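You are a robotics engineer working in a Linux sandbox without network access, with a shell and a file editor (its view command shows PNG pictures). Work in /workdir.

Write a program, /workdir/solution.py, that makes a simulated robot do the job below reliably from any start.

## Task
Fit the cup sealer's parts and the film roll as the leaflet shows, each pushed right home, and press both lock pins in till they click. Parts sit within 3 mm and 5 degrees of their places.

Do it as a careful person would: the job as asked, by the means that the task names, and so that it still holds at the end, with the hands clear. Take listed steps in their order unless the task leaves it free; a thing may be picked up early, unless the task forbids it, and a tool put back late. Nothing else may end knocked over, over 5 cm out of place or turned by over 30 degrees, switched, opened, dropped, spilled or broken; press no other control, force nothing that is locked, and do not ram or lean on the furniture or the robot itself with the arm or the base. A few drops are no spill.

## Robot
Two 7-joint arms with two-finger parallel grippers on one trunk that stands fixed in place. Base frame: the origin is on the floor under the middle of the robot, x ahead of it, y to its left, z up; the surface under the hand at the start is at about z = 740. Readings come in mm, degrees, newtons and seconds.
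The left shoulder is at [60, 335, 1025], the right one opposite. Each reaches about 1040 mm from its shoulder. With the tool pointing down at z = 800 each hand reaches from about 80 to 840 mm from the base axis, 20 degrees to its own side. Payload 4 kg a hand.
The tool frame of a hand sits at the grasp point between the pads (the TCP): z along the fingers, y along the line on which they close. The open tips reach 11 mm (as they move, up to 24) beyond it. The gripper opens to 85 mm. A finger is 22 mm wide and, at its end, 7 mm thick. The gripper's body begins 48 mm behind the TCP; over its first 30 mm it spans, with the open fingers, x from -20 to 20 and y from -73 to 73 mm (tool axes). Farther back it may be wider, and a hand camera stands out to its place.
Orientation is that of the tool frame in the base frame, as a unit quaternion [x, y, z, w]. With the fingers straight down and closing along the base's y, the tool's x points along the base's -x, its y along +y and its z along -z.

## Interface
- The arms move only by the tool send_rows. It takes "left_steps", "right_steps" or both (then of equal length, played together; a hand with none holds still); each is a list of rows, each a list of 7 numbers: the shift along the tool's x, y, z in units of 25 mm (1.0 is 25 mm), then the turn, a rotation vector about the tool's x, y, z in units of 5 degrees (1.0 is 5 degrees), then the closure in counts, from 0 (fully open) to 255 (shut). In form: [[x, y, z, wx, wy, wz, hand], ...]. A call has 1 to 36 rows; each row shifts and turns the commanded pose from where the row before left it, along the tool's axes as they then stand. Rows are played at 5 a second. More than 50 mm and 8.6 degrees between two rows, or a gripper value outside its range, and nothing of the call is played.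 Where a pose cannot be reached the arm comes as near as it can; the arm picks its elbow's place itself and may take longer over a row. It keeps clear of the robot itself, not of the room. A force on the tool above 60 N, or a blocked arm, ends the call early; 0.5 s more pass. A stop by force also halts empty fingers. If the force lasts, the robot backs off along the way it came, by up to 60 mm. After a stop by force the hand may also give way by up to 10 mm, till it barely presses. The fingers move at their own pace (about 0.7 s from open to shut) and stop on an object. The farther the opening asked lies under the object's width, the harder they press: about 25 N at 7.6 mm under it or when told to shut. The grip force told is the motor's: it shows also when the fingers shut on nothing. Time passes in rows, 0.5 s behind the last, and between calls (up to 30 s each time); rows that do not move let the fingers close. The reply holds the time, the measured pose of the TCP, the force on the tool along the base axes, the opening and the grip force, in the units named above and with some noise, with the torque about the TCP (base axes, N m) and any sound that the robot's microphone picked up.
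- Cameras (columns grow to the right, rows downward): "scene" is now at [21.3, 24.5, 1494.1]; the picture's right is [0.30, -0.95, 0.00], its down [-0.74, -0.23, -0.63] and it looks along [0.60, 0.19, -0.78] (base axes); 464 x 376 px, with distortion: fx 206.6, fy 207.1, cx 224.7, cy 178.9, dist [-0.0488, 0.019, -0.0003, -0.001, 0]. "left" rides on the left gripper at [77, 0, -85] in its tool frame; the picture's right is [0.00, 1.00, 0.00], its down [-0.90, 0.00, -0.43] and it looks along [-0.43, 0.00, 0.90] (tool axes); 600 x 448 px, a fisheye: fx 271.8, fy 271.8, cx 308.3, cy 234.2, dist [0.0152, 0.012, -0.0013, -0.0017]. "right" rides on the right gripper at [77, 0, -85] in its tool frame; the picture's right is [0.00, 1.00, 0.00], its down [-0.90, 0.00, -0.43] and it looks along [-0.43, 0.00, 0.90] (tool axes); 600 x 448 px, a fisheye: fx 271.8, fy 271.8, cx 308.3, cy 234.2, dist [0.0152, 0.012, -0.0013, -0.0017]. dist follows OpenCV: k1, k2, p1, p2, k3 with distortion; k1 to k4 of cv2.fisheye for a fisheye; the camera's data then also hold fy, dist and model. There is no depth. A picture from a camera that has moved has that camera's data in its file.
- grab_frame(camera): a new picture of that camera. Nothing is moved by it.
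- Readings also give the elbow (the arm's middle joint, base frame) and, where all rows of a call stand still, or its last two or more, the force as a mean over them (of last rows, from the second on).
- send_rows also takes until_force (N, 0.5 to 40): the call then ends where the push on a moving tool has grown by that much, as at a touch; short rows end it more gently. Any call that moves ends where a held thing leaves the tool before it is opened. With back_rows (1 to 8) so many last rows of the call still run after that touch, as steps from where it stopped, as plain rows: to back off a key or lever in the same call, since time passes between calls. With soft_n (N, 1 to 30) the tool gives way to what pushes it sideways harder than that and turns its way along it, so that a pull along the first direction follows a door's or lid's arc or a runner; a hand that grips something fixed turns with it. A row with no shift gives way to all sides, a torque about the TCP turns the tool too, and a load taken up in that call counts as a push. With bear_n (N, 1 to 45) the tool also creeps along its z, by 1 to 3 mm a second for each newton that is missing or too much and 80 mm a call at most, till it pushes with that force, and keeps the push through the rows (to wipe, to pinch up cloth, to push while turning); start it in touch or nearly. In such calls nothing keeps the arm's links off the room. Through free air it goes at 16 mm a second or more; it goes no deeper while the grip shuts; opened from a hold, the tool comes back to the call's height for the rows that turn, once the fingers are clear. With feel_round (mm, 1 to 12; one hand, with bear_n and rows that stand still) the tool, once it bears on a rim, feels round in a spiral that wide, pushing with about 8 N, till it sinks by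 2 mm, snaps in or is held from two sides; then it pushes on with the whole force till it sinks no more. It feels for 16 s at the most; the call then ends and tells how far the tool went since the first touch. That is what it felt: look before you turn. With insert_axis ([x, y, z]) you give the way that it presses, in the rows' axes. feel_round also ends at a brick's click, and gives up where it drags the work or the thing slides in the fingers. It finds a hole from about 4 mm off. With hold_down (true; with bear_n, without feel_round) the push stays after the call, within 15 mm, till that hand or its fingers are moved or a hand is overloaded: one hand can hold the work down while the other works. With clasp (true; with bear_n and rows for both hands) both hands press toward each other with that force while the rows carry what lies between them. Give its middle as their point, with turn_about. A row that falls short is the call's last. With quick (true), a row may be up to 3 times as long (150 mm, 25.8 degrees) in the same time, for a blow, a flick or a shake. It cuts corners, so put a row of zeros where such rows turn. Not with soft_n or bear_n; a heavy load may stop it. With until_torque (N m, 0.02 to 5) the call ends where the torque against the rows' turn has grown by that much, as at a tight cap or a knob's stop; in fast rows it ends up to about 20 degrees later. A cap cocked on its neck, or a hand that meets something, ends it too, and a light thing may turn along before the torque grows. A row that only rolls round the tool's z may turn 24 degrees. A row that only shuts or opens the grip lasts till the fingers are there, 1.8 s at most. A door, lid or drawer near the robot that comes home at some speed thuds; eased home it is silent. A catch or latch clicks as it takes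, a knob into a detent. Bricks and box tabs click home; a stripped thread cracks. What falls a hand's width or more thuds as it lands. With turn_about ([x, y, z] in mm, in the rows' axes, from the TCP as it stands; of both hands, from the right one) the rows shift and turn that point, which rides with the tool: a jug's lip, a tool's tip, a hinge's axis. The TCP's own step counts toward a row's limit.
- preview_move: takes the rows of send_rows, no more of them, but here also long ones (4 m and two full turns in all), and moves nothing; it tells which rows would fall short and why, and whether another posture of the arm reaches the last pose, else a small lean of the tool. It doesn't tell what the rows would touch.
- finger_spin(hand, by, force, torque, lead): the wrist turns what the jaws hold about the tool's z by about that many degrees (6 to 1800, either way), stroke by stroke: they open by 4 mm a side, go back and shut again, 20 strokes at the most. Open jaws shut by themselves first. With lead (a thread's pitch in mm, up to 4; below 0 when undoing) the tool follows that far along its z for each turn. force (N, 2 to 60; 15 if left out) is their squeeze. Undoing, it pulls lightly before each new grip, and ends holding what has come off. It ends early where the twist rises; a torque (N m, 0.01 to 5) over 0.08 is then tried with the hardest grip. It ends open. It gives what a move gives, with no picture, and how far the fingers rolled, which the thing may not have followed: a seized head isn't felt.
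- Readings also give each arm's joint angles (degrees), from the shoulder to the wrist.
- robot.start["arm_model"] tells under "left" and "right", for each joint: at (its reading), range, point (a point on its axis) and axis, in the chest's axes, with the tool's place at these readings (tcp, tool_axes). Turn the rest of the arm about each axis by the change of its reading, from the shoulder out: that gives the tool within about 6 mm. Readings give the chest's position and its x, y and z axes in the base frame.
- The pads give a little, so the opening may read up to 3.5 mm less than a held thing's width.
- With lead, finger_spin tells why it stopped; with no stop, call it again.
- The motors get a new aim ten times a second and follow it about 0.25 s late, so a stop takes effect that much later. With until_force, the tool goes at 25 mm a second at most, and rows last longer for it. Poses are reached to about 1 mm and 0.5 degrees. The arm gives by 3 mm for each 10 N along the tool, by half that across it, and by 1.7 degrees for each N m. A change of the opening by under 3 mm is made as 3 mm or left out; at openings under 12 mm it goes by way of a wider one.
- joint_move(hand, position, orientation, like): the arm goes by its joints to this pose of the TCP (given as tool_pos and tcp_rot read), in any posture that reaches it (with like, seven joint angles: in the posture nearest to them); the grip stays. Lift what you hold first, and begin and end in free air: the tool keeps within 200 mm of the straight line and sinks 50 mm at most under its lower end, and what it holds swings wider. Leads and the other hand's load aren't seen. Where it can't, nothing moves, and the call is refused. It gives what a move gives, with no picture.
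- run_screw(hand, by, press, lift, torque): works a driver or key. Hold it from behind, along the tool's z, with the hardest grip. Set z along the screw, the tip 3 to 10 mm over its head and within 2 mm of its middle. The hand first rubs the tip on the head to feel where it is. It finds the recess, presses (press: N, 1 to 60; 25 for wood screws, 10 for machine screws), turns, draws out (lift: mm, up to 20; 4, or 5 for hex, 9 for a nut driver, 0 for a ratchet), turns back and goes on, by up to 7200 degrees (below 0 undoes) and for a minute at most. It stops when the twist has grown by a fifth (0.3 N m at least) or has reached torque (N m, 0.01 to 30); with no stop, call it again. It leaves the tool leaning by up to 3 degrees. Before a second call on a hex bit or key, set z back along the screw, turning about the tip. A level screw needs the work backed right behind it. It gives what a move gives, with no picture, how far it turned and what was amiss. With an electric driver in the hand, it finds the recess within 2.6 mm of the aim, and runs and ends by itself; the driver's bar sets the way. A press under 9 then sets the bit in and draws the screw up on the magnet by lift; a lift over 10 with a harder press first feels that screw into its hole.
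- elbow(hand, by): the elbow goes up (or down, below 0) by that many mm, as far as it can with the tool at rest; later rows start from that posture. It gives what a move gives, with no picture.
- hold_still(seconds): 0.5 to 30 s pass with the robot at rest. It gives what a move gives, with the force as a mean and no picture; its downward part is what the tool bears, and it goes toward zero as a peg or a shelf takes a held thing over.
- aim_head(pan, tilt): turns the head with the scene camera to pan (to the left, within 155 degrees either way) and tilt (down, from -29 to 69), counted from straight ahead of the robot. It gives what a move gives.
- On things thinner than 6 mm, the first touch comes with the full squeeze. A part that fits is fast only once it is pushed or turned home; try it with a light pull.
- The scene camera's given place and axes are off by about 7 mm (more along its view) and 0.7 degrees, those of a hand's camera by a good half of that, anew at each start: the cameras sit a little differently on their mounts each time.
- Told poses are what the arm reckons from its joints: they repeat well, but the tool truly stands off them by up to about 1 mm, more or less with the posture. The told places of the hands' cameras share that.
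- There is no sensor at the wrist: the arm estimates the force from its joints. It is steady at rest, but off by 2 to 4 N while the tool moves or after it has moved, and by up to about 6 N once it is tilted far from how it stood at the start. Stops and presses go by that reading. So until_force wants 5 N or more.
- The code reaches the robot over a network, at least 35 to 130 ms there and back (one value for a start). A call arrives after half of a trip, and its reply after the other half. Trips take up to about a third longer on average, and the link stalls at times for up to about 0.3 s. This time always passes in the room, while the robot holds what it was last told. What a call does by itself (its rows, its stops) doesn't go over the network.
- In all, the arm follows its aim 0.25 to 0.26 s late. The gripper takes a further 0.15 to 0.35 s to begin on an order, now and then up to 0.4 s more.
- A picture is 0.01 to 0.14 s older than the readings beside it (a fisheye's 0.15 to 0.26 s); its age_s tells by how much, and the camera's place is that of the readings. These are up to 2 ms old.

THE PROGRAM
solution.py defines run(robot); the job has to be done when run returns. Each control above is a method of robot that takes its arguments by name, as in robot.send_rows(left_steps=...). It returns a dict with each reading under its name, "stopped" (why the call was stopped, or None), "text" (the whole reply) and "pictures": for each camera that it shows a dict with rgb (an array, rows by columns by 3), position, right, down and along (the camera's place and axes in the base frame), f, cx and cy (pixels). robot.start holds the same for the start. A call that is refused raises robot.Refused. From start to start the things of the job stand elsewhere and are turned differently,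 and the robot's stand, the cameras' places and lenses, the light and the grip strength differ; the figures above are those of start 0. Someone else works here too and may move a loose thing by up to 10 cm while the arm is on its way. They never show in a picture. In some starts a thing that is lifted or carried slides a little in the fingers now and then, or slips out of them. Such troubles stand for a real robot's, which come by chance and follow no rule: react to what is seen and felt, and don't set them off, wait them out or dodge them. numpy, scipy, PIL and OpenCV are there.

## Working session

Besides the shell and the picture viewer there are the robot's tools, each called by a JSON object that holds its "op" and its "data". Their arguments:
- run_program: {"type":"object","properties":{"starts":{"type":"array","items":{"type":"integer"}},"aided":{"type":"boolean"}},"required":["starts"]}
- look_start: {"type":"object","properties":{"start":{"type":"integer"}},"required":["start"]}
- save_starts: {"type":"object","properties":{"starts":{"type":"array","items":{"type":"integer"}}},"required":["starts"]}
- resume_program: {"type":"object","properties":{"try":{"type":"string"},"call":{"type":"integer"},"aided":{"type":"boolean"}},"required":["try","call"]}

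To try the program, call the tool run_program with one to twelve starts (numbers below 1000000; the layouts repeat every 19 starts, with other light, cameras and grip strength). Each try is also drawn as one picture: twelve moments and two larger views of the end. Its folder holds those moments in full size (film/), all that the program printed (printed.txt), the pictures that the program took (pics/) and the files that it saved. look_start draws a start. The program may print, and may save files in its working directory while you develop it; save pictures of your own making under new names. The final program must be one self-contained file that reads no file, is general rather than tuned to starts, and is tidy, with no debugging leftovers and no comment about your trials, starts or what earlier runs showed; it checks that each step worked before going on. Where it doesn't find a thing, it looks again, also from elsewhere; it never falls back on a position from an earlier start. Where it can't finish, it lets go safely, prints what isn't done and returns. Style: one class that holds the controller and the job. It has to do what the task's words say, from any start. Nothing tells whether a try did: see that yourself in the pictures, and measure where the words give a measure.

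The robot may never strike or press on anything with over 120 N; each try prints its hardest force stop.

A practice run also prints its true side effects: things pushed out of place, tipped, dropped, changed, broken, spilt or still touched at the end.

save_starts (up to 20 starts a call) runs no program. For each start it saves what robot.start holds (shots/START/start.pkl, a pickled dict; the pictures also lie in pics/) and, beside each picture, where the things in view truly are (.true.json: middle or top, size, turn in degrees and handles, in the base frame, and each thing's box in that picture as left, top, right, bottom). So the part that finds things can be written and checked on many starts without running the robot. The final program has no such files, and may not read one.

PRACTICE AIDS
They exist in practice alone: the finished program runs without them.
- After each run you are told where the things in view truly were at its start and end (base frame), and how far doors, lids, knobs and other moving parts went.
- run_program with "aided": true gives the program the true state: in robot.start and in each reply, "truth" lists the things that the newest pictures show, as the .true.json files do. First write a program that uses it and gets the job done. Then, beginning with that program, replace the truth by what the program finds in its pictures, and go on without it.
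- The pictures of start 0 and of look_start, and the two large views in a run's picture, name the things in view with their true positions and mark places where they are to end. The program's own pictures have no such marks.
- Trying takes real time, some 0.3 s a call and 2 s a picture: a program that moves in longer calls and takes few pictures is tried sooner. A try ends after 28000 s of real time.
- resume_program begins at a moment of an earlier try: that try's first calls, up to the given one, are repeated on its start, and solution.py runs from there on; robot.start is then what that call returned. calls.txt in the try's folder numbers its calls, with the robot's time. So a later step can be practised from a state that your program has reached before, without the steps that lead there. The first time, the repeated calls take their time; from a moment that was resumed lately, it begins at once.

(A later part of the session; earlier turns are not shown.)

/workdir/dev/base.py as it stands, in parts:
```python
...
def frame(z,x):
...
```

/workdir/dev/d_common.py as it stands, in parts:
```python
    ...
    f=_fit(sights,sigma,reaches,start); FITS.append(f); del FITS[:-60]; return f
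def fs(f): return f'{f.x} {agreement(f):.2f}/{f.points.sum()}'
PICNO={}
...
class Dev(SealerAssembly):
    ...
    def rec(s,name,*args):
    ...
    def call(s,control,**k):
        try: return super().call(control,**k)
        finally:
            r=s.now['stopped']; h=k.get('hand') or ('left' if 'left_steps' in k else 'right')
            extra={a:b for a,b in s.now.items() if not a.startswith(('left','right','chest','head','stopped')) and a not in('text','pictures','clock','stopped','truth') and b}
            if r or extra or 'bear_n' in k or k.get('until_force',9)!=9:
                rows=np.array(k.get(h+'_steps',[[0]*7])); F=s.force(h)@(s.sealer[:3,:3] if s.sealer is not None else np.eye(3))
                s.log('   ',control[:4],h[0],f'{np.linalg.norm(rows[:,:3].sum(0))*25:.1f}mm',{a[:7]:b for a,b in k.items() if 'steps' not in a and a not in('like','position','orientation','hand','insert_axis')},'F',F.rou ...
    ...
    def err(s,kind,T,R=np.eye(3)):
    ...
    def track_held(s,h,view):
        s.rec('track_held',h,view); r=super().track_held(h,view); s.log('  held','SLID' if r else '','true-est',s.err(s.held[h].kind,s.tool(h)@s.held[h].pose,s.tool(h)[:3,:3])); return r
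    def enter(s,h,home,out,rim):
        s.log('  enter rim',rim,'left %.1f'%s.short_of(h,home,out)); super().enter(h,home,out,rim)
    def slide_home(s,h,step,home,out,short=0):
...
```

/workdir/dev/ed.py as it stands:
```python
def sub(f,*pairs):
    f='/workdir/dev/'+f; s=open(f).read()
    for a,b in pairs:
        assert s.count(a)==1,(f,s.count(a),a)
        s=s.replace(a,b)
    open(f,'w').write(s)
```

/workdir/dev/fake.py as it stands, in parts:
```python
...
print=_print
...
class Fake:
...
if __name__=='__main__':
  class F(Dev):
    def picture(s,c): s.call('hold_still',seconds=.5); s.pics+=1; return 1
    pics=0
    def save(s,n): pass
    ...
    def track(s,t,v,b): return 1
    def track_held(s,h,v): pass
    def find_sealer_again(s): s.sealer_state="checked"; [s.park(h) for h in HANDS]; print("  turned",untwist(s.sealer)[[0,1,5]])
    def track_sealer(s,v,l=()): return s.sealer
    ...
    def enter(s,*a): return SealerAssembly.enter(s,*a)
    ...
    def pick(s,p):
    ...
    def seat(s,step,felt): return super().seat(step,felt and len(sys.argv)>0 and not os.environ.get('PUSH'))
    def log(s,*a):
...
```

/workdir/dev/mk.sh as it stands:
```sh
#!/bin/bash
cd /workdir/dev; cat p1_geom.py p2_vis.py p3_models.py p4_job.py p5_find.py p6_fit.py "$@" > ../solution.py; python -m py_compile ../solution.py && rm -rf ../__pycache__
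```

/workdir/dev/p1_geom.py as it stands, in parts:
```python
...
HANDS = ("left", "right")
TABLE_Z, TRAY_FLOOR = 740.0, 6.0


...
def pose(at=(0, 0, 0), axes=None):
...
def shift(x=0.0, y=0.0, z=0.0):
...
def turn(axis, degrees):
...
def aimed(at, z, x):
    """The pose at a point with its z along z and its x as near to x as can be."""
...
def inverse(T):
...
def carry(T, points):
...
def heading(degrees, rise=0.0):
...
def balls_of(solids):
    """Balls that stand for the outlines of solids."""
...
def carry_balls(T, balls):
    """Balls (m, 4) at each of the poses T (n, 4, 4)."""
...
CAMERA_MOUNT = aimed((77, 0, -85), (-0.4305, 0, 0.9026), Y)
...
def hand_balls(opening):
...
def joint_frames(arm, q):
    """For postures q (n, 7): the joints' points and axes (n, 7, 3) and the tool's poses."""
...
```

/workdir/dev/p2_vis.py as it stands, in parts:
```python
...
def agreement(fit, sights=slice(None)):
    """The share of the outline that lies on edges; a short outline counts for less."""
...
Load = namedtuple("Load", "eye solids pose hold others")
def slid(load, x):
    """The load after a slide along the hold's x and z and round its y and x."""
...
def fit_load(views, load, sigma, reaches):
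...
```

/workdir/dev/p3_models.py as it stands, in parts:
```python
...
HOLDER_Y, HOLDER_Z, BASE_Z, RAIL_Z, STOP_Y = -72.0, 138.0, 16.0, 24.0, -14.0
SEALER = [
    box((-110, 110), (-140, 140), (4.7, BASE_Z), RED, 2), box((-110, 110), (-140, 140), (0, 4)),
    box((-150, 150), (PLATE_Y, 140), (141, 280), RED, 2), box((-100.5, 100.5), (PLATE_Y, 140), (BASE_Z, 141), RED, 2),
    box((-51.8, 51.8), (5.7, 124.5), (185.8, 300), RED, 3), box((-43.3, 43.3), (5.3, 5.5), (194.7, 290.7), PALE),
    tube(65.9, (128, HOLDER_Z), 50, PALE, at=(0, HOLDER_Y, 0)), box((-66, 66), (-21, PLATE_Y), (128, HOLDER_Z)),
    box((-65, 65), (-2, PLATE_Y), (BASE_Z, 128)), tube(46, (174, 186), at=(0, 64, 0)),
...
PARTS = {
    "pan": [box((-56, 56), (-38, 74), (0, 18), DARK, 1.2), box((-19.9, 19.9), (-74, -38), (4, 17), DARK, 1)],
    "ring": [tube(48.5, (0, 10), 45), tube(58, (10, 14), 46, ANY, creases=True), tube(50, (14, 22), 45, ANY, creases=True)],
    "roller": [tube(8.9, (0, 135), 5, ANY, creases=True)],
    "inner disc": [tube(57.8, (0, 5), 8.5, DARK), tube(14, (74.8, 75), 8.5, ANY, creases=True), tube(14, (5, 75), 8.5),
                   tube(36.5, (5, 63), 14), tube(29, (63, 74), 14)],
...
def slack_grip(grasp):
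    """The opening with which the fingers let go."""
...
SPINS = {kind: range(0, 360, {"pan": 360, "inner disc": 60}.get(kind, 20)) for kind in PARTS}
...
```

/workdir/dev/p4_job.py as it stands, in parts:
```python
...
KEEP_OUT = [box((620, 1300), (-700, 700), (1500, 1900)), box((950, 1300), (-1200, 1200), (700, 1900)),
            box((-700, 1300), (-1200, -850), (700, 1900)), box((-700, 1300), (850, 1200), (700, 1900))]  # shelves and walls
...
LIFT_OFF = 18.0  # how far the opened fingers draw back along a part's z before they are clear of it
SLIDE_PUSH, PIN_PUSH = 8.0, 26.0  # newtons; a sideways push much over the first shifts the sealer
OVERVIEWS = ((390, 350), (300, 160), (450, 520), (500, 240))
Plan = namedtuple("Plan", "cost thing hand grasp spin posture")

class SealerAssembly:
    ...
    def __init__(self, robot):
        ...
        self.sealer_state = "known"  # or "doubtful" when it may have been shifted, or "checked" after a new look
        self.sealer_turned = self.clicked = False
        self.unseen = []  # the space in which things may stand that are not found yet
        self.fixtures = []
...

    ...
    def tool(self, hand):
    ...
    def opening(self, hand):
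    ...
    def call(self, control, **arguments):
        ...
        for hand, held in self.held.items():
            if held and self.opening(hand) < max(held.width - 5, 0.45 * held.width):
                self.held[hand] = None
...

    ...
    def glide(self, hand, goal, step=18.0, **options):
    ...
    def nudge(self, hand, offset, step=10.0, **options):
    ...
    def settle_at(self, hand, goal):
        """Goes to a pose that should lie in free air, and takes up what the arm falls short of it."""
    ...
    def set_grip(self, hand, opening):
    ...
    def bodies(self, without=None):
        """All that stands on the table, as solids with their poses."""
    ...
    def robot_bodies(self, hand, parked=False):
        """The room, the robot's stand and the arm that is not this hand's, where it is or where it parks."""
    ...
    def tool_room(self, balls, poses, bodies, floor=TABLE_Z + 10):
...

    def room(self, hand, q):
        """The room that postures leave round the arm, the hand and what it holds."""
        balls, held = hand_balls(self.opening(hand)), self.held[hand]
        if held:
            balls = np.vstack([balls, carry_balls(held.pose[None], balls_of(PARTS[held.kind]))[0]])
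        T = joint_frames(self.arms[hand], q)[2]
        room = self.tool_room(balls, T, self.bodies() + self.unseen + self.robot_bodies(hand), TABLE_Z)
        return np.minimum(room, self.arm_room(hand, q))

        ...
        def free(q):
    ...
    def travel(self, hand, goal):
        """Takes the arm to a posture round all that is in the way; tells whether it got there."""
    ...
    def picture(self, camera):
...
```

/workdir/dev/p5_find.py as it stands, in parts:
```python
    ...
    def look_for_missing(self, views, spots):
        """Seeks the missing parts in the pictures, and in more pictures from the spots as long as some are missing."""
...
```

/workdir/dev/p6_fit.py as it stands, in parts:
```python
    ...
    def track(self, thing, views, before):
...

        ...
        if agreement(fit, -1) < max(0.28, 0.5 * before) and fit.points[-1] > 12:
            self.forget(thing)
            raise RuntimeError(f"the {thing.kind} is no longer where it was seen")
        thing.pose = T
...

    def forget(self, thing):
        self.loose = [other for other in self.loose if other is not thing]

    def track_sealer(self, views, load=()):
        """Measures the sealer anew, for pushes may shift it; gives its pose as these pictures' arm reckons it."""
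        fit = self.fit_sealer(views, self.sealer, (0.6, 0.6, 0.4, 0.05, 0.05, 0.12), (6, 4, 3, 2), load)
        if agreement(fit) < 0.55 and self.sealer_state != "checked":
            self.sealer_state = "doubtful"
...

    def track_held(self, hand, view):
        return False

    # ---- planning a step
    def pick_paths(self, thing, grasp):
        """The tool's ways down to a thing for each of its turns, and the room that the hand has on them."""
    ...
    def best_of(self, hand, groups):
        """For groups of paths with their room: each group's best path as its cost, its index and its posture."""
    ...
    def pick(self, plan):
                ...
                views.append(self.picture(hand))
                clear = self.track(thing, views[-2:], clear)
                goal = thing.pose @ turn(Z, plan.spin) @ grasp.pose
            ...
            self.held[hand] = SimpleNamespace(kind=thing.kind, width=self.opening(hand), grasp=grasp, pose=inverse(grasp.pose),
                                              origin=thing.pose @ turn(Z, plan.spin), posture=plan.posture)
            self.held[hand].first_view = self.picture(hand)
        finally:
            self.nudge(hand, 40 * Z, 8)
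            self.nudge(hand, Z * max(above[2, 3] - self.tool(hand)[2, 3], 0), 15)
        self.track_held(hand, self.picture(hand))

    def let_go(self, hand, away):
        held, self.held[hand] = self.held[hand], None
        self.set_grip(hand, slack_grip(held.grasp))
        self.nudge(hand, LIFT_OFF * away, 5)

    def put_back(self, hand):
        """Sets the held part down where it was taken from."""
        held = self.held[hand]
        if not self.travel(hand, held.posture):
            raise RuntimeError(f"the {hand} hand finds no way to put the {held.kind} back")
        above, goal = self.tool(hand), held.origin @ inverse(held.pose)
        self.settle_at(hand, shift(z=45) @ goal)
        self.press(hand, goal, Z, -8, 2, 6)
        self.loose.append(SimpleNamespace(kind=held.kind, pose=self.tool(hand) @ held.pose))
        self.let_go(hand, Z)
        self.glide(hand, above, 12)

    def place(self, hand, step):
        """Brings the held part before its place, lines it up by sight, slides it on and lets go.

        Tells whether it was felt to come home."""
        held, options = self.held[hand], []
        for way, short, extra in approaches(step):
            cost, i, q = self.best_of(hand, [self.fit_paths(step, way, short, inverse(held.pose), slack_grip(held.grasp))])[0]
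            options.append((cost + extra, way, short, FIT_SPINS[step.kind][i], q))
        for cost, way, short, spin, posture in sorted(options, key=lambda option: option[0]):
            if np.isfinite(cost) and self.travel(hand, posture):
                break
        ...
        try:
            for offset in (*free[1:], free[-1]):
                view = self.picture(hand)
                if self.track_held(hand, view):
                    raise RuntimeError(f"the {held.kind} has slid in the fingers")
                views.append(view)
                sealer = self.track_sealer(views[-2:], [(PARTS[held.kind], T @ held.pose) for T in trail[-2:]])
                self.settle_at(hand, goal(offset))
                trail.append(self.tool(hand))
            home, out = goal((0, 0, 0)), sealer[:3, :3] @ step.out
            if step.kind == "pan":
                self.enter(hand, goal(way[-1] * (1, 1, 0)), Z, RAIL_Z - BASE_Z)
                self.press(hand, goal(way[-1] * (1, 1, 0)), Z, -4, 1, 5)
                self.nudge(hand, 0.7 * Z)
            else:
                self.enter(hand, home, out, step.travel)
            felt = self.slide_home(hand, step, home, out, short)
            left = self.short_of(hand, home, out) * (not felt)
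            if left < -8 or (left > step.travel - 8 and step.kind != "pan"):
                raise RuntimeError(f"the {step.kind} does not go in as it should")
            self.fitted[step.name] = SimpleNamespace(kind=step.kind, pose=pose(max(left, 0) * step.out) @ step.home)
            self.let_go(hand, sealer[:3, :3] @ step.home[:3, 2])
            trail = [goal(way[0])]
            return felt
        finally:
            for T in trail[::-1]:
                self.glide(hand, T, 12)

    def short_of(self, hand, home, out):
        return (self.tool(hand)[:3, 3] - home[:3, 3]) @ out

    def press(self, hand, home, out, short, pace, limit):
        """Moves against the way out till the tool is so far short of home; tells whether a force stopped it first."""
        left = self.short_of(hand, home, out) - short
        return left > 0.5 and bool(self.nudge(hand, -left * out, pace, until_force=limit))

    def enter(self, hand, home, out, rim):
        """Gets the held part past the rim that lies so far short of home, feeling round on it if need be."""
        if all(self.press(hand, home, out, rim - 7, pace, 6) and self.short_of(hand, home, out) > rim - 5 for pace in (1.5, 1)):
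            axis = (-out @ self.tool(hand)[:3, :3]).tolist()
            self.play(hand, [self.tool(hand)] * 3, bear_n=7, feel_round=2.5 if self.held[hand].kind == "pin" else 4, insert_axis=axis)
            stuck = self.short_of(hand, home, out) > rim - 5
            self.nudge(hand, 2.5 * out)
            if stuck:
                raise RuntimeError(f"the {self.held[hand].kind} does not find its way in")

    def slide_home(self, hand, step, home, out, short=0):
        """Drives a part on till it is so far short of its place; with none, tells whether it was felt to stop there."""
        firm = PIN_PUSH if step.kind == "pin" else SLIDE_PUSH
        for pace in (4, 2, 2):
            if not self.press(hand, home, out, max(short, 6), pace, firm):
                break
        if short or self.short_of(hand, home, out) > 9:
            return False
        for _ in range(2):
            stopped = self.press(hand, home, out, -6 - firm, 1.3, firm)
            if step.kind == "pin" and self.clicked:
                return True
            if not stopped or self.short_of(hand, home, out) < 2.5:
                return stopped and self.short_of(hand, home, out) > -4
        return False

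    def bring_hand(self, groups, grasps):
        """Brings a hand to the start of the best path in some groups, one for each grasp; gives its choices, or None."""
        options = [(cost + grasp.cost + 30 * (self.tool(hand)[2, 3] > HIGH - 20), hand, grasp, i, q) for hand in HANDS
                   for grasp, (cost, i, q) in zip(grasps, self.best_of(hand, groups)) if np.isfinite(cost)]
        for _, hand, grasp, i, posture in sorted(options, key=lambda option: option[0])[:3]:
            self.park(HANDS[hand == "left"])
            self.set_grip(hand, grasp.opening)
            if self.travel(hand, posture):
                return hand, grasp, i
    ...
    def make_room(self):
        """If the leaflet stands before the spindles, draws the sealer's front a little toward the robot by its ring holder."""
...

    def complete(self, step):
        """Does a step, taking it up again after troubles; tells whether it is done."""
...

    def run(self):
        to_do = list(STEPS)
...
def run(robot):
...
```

View /tmp/pins.png

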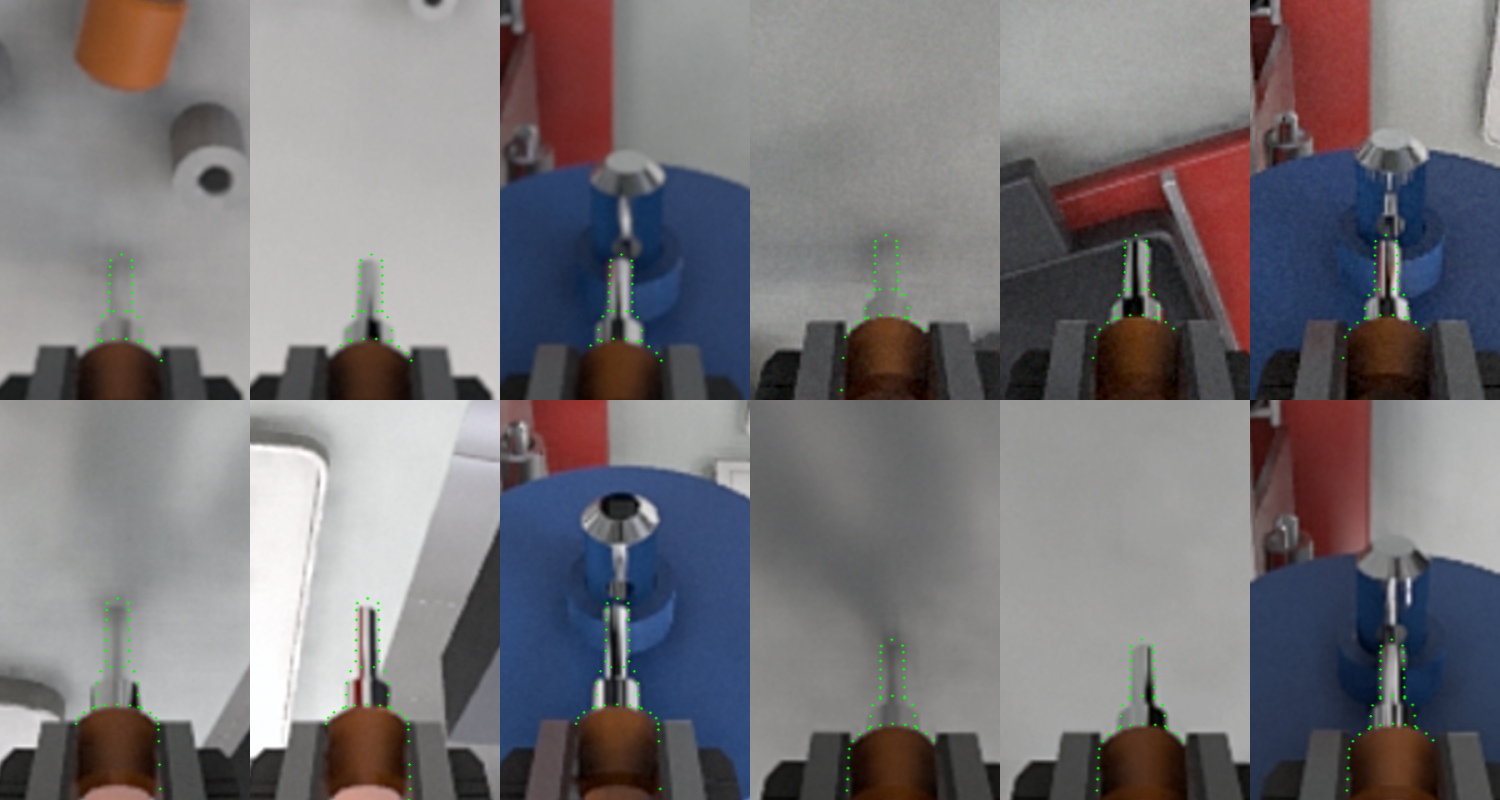

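```bash
cd /workdir/dev; cat > /tmp/e3.py <<'E'
from ed import sub
s=open('/workdir/dev/p6_fit.py').read()
def between(a,b): return s[s.index(a):s.index(b)]
sub('p6_fit.py',
('''        if agreement(fit) < 0.55 and self.sealer_state != "checked":''',
 '''        if max(agreement(fit, i) for i in range(len(views))) < 0.5 and self.sealer_state != "checked":'''),
('''    def forget(self, thing):
        self.loose = [other for other in self.loose if other is not thing]
''','''    def forget(self, thing):
        self.loose = [other for other in self.loose if other is not thing]

    def reject(self, thing):
        self.forget(thing)
        self.rejected.append(thing)
'''),
('''            self.forget(thing)
            raise RuntimeError(f"the {thing.kind} is no longer where it was seen")''',
'''            self.reject(thing)
            raise RuntimeError(f"the {thing.kind} is no longer where it was seen")'''),
('''    def track_held(self, hand, view):
        return False
''','''    def load(self, hand):
        held = self.held[hand]
        return Load(CAMERA_MOUNT @ self.mounts[hand], PARTS[held.kind], held.pose, held.grasp.hold,
                    [(SEALER, inverse(self.tool(hand)) @ self.sealer)])

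    def track_held(self, hand, view):
        """Measures anew how the held part sits in the fingers, and gives its slide since the last look.

        In doubt the hand nods and looks again: the part's edges then stay in place, and those behind it don't."""
        held, views, start = self.held[hand], [view], self.tool(hand)
        if held.kind == "pin":  # its bare steel shows no outline to rely on
            return np.zeros(4)
        slide, clear = seek_slide(views, self.load(hand))
        if not slide.any() and clear > 0.3:
            return slide
        pivot = pose(carry(held.pose, PARTS[held.kind][0].middle))
        nods = np.array([start @ pivot @ turn(Y, degrees) @ inverse(pivot) for degrees in (-2.5, 2.5)])
        for goal in (nods[self.tool_room(self.balls(hand), nods, self.bodies()).argmax()], start):
            self.glide(hand, goal, 4)
            views.append(self.picture(hand))
            slide, clear = seek_slide(views[-2:], self.load(hand))
            if clear > (0.35 if slide.any() else 0.2):
                held.pose = slid(self.load(hand), slide).pose
                return slide
        if not self.regripped:
            held.firm = False
            raise RuntimeError(f"the {held.kind} is not to be made out between the fingers")
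        return np.zeros(4)
'''),
('''                clear = self.track(thing, views[-2:], clear)''','''                clear = self.track(thing, views, clear)'''),
('''                                              origin=thing.pose @ turn(Z, plan.spin), posture=plan.posture)
            self.held[hand].first_view = self.picture(hand)
''','''                                              origin=thing.pose @ turn(Z, plan.spin), posture=plan.posture, firm=True)
            settling = fit_load([self.picture(hand)], self.load(hand), (0.7, 0.7, 0.2, 0.1), (4, 3, 2))
            self.held[hand].pose = slid(self.load(hand), settling * (thing.kind != "pin")).pose
'''),
('''        self.track_held(hand, self.picture(hand))

    def let_go(self, hand, away):
        held, self.held[hand] = self.held[hand], None
        self.set_grip(hand, slack_grip(held.grasp))
        self.nudge(hand, LIFT_OFF * away, 5)
''','''        if np.hypot(*self.track_held(hand, self.picture(hand))[:2]) > 6:
            self.held[hand].firm = False
            raise RuntimeError(f"the {thing.kind} has sunk in the fingers")

    def let_go(self, hand, away, sag=0.0):
        """Opens the fingers, follows the part down as far as it may sag, and draws them back."""
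        held, self.held[hand] = self.held[hand], None
        self.set_grip(hand, slack_grip(held.grasp))
        if sag:
            self.nudge(hand, -sag * Z, 2)
        self.nudge(hand, LIFT_OFF * away, 5)
'''),
(between('    def put_back(self, hand):','    def place(self, hand, step):'),
'''    def put_back(self, hand):
        """Sets the held part down where it was taken from."""
        held, self.regripped = self.held[hand], True
        grasp = held.grasp._replace(pose=inverse(held.pose), opening=slack_grip(held.grasp))
        cost, i, posture = self.best_of(hand, [self.pick_paths(SimpleNamespace(kind=held.kind, pose=held.origin), grasp)])[0]
        spin, posture = (SPINS[held.kind][i], posture) if np.isfinite(cost) else (0, held.posture)
        if not self.travel(hand, posture):
            raise RuntimeError(f"the {hand} hand finds no way to put the {held.kind} back")
        above = self.tool(hand)
        self.track_held(hand, self.picture(hand))
        goal = held.origin @ turn(Z, spin) @ inverse(held.pose)
        self.glide(hand, shift(z=85) @ goal, 6, until_force=9)
        if not self.press(hand, goal, Z, PEG + 7, 4, 8) and held.kind == "roller" and held.origin[2, 2] > 0.9:
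            self.settle_at(hand, shift(z=PEG + 7) @ goal)
            self.enter(hand, goal, Z, PEG)
        for pace in (2, 1):
            self.press(hand, goal, Z, -8, pace, 6)
        self.loose.append(SimpleNamespace(kind=held.kind, pose=held.origin @ turn(Z, spin)))
        self.let_go(hand, Z)
        self.glide(hand, above, 12)

'''),
(between('''        try:
            for offset in (*free[1:], free[-1]):''','    def short_of(self'),
'''        try:
            for offset in (*free[1:], free[-1]):
                views.append(self.picture(hand))
                was = held.pose
                if self.track_held(hand, views[-1]).any():
                    if step.kind == "pan":
                        trail = [T @ was @ inverse(held.pose) for T in trail]
                    return None
                sealer = self.track_sealer(views, [(PARTS[held.kind], T @ held.pose) for T in trail])
                self.settle_at(hand, goal(offset))
                trail.append(self.tool(hand))
            home, out = goal((0, 0, 0)), sealer[:3, :3] @ step.out
            if step.kind == "pan":
                entered = self.lay_down(hand, goal(way[-1] * (1, 1, 0)))
            else:
                entered = self.enter(hand, home, out, step.travel)
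            if not entered:
                raise RuntimeError(f"the {step.kind} does not find its way in")
            felt = self.slide_home(hand, step, home, out, short)
            left = self.short_of(hand, home, out) * (not felt)
            if not -8 < left < {"pan": 70, "pin": 6}.get(step.kind, step.travel - 8) or not self.borne(hand):
                raise RuntimeError(f"the {step.kind} does not go in as it should")
            self.fitted[step.name] = SimpleNamespace(kind=step.kind, pose=pose(max(left, 0) * step.out) @ step.home)
            self.let_go(hand, sealer[:3, :3] @ step.home[:3, 2], 3.5 * (step.kind == "roll"))
            trail = [goal(way[0])]
            return felt
        finally:
            for T in trail[::-1]:
                self.glide(hand, T, 12)

    def borne(self, hand):
        """Tells whether the sealer bears the held part; only a roller is thin enough to pass beside its shaft."""
        if self.held[hand].kind != "roller":
            return True
        start = self.tool(hand)
        stopped = self.nudge(hand, -10 * Z, 1, until_force=7)
        self.glide(hand, start, 3)
        return bool(stopped)

'''),
('''        Tells whether it was felt to come home."""
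        held, options''','''        Tells whether it was felt to come home; None if it slid in the fingers and was drawn back."""
        held, options'''),
(between('    def enter(self, hand, home, out, rim):','    def bring_hand('),
'''    def enter(self, hand, home, out, rim):
        """Gets the held part past the rim that lies so far short of home; if it meets that, it tries all round."""
        across = aimed((0, 0, 0), out, X + Z)[:3, :3] * (1.3 if self.held[hand].kind == "pin" else 2.5)
        for i, probe in enumerate(PROBES):
            if i > 1:
                self.nudge(hand, 3.5 * out)
                self.glide(hand, pose(across @ probe + out * max(self.short_of(hand, home, out), rim + 1)) @ home, 4)
            if not self.press(hand, home, out, rim - 7, 1 if i else 1.5, 6) or self.short_of(hand, home, out) < rim - 5:
                return True
        return False

    def lay_down(self, hand, down):
        """Lowers the held pan between its rails till it just clears the base."""
        if not self.enter(hand, down, Z, RAIL_Z - BASE_Z):
            return False
        self.press(hand, down, Z, -4, 1, 5)
        self.nudge(hand, 0.7 * Z)
        return True

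    def slide_home(self, hand, step, home, out, short=0):
        """Drives a part on till it is so far short of its place; with none, tells whether it was felt to stop there."""
        firm = PIN_PUSH if step.kind == "pin" else SLIDE_PUSH
        stuck = all(self.press(hand, home, out, max(short, 6), pace, firm) for pace in (4, 2, 2))
        if short or (stuck and self.short_of(hand, home, out) > 9):
            return False
        for _ in range(2):
            stopped = self.press(hand, home, out, -6 - firm, 1.3, firm)
            if step.kind == "pin" and self.clicked:
                return True
            if not stopped or self.short_of(hand, home, out) < 2.5:
                return stopped and self.short_of(hand, home, out) > -4
        return False

'''),
(between('    def complete(self, step):','    def run(self):'),
'''    def fetch(self, step, tried):
        """Picks up a part for a step, not by the ways tried already if there are others; gives the hand."""
        if step.kind == "ring":
            self.make_room()
        self.look_for_missing([], OVERVIEWS)
        plans = self.plans(step)
        if not plans:
            for thing in [thing for thing in self.loose if thing.kind == step.kind]:
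                self.reject(thing)
            raise RuntimeError("no hand finds a way to pick it and fit it")
        plan = min(plans, key=lambda p: p.cost + 15 * tried.count((p.hand, id(p.grasp))))
        tried.append((plan.hand, id(plan.grasp)))
        self.pick(plan)
        return plan.hand

    def complete(self, step):
        """Does a step, taking it up again after troubles; tells whether it is done."""
        tried, setbacks, felt = [], 0, False
        self.sealer_state, self.clicked, self.regripped = "known", False, False
        for _ in range(12):
            try:
                if self.sealer_state == "doubtful":
                    self.find_sealer_again()
                hand = next((hand for hand in HANDS if self.held[hand]), None)
                if hand and (setbacks > 1 or not self.held[hand].firm):
                    self.put_back(hand)
                    hand = None
                if step.name not in self.fitted:
                    if hand is None:
                        hand, setbacks = self.fetch(step, tried), 0
                    felt = self.place(hand, step)
                if step.name in self.fitted:
                    self.seat(step, felt)
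                    return True
            except RuntimeError as trouble:
                print(f"{step.name}: {trouble}")
                setbacks += self.sealer_state != "doubtful"
        return False

'''))
sub('p4_job.py',
('''        self.sealer_turned = self.clicked = False
''','''        self.sealer_turned = self.clicked = self.regripped = False
'''),
('''Plan = namedtuple(''','''PROBES = [(0, 0, 0)] * 2 + [r * heading(a) for r in (1, 2) for a in range(0, 360, 60 // r)]
Plan = namedtuple('''),
('''            if held and self.opening(hand) < max(held.width - 5, 0.45 * held.width):''',
'''            if held and (self.opening(hand) < max(held.width - 5, 0.45 * held.width) or "left the tool" in str(self.now["stopped"])):'''),
('''    def room(self, hand, q):
        """The room that postures leave round the arm, the hand and what it holds."""
        balls, held = hand_balls(self.opening(hand)), self.held[hand]
        if held:
            balls = np.vstack([balls, carry_balls(held.pose[None], balls_of(PARTS[held.kind]))[0]])
        T = joint_frames(self.arms[hand], q)[2]
        room = self.tool_room(balls, T, self.bodies() + self.unseen + self.robot_bodies(hand), TABLE_Z)
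''','''    def balls(self, hand):
        """A hand and what it holds, in the tool's frame."""
        balls, held = hand_balls(self.opening(hand)), self.held[hand]
        return np.vstack([balls, carry_balls(held.pose[None], balls_of(PARTS[held.kind]))[0]]) if held else balls

    def room(self, hand, q):
        """The room that postures leave round the arm, the hand and what it holds."""
        T = joint_frames(self.arms[hand], q)[2]
        room = self.tool_room(self.balls(hand), T, self.bodies() + self.unseen + self.robot_bodies(hand), TABLE_Z)
'''))
sub('p1_geom.py',('''TABLE_Z, TRAY_FLOOR = 740.0, 6.0
''','''TABLE_Z, TRAY_FLOOR, PEG = 740.0, 6.0, 30.0  # the last two: heights of a tray's floor and of a roller's peg on it
'''))
sub('d_common.py',
('''        s.rec('track_held',h,view); r=super().track_held(h,view); s.log('  held','SLID' if r else '','true-est',s.err(s.held[h].kind,s.tool(h)@s.held[h].pose,s.tool(h)[:3,:3])); return r
''','''        s.rec('track_held',h,view); SEEK.clear()
        try: return super().track_held(h,view)
        finally:
            if s.held[h]: s.log('  held',*[f'{x.round(1) if x.any() else ""}{c:.2f}' for x,c in SEEK],'true-est',s.err(s.held[h].kind,s.tool(h)@s.held[h].pose,s.tool(h)[:3,:3]))
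'''),
('''def fs(f):''','''_seek=seek_slide; SEEK=[]
def seek_slide(v,l):
    r=_seek(v,l); SEEK.append(r); return r
def fs(f):'''),
("""'left %.1f'%s.short_of(h,home,out)); super().enter(h,home,out,rim)""","""'left %.1f'%s.short_of(h,home,out)); n=s.robot.n; r=super().enter(h,home,out,rim); s.log('  entered',r,s.robot.n-n) if s.robot.n>n+1 else 0; return r"""),
("""'stopped','truth') and b}""","""'stopped','truth','stops so far') and b}"""))
sub('fake.py',("    def track_held(s,h,v): pass\n","    def track_held(s,h,v): return np.zeros(4)\n    def borne(s,h): return True\n"),
("  class F(Dev):","  def fit_load(*a): return np.zeros(4)\n  class F(Dev):"))
E
PYTHONPATH=. python3 /tmp/e3.py && ./mk.sh d_common.py; export OMP_NUM_THREADS=1 OPENBLAS_NUM_THREADS=1; (python3 fake.py 0 1 2 3 4 5 6 7 8 9 > /tmp/f0.txt 2>&1 & python3 fake.py 10 11 12 13 14 15 16 17 18 > /tmp/f1.txt 2>&1; wait); cat /tmp/f0.txt /tmp/f1.txt | grep -v "PLAN\|surveyed" | cut -c1-160 | head -80
```

```text
layout 0
[50 100s]   route left 6 [40.  16.9] 3.8s
  turned [ 489.1  110.5 -171. ]
[95 185s]   route left 4 [40.  34.5] 3.2s
[148 278s]   route left 5 [12.8 27.7] 4.6s
[165 305s]   route left 6 [27.9 15.3] 4.4s
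[289 538s]   route left 4 [40. 40.] 4.6s
All parts are fitted.
clock 700.2968336298825 calls 384 pics 87
layout 1
All parts are fitted.
clock 699.1017299984908 calls 385 pics 87
layout 2
All parts are fitted.
clock 686.7297932436959 calls 374 pics 87
layout 3
All parts are fitted.
clock 668.9215272441629 calls 372 pics 87
layout 4
All parts are fitted.
clock 687.2113680617719 calls 375 pics 87
layout 5
All parts are fitted.
clock 699.8145355816375 calls 380 pics 87
layout 6
All parts are fitted.
clock 701.3909209489544 calls 384 pics 87
layout 7
All parts are fitted.
clock 702.6753806477236 calls 381 pics 87
layout 8
All parts are fitted.
clock 709.3229518191628 calls 386 pics 87
layout 9
[188 348s]   route left 5 [40.  38.8] 4.5s
All parts are fitted.
clock 692.9862561734091 calls 379 pics 87
layout 10
All parts are fitted.
clock 716.95566790627 calls 386 pics 87
layout 11
All parts are fitted.
clock 704.8053934344467 calls 381 pics 87
layout 12
All parts are fitted.
clock 705.2826971066524 calls 381 pics 87
layout 13
All parts are fitted.
clock 696.0591190869802 calls 379 pics 87
layout 14
All parts are fitted.
clock 683.4746669116744 calls 371 pics 87
layout 15
All parts are fitted.
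clock 673.3546886063051 calls 371 pics 87
layout 16
All parts are fitted.
clock 678.7424307597954 calls 371 pics 87
layout 17
  turned [ 630.1   -8.5 -159. ]
All parts are fitted.
clock 708.1733532499086 calls 390 pics 87
layout 18
All parts are fitted.
clock 712.3219996014557 calls 383 pics 87
```

```bash
cd /workdir/dev; python3 - <<'E'
from ed import sub
sub('p4_job.py',('''            if held and (self.opening(hand) < max(held.width - 5, 0.45 * held.width) or "left the tool" in str(self.now["stopped"])):''','''            if held and self.opening(hand) < max(held.width - 5, 0.45 * held.width):'''))
E
./mk.sh d_common.py; tar czf bak/r016.tgz p?_*.py d_common.py
```

```text
(no output)
```

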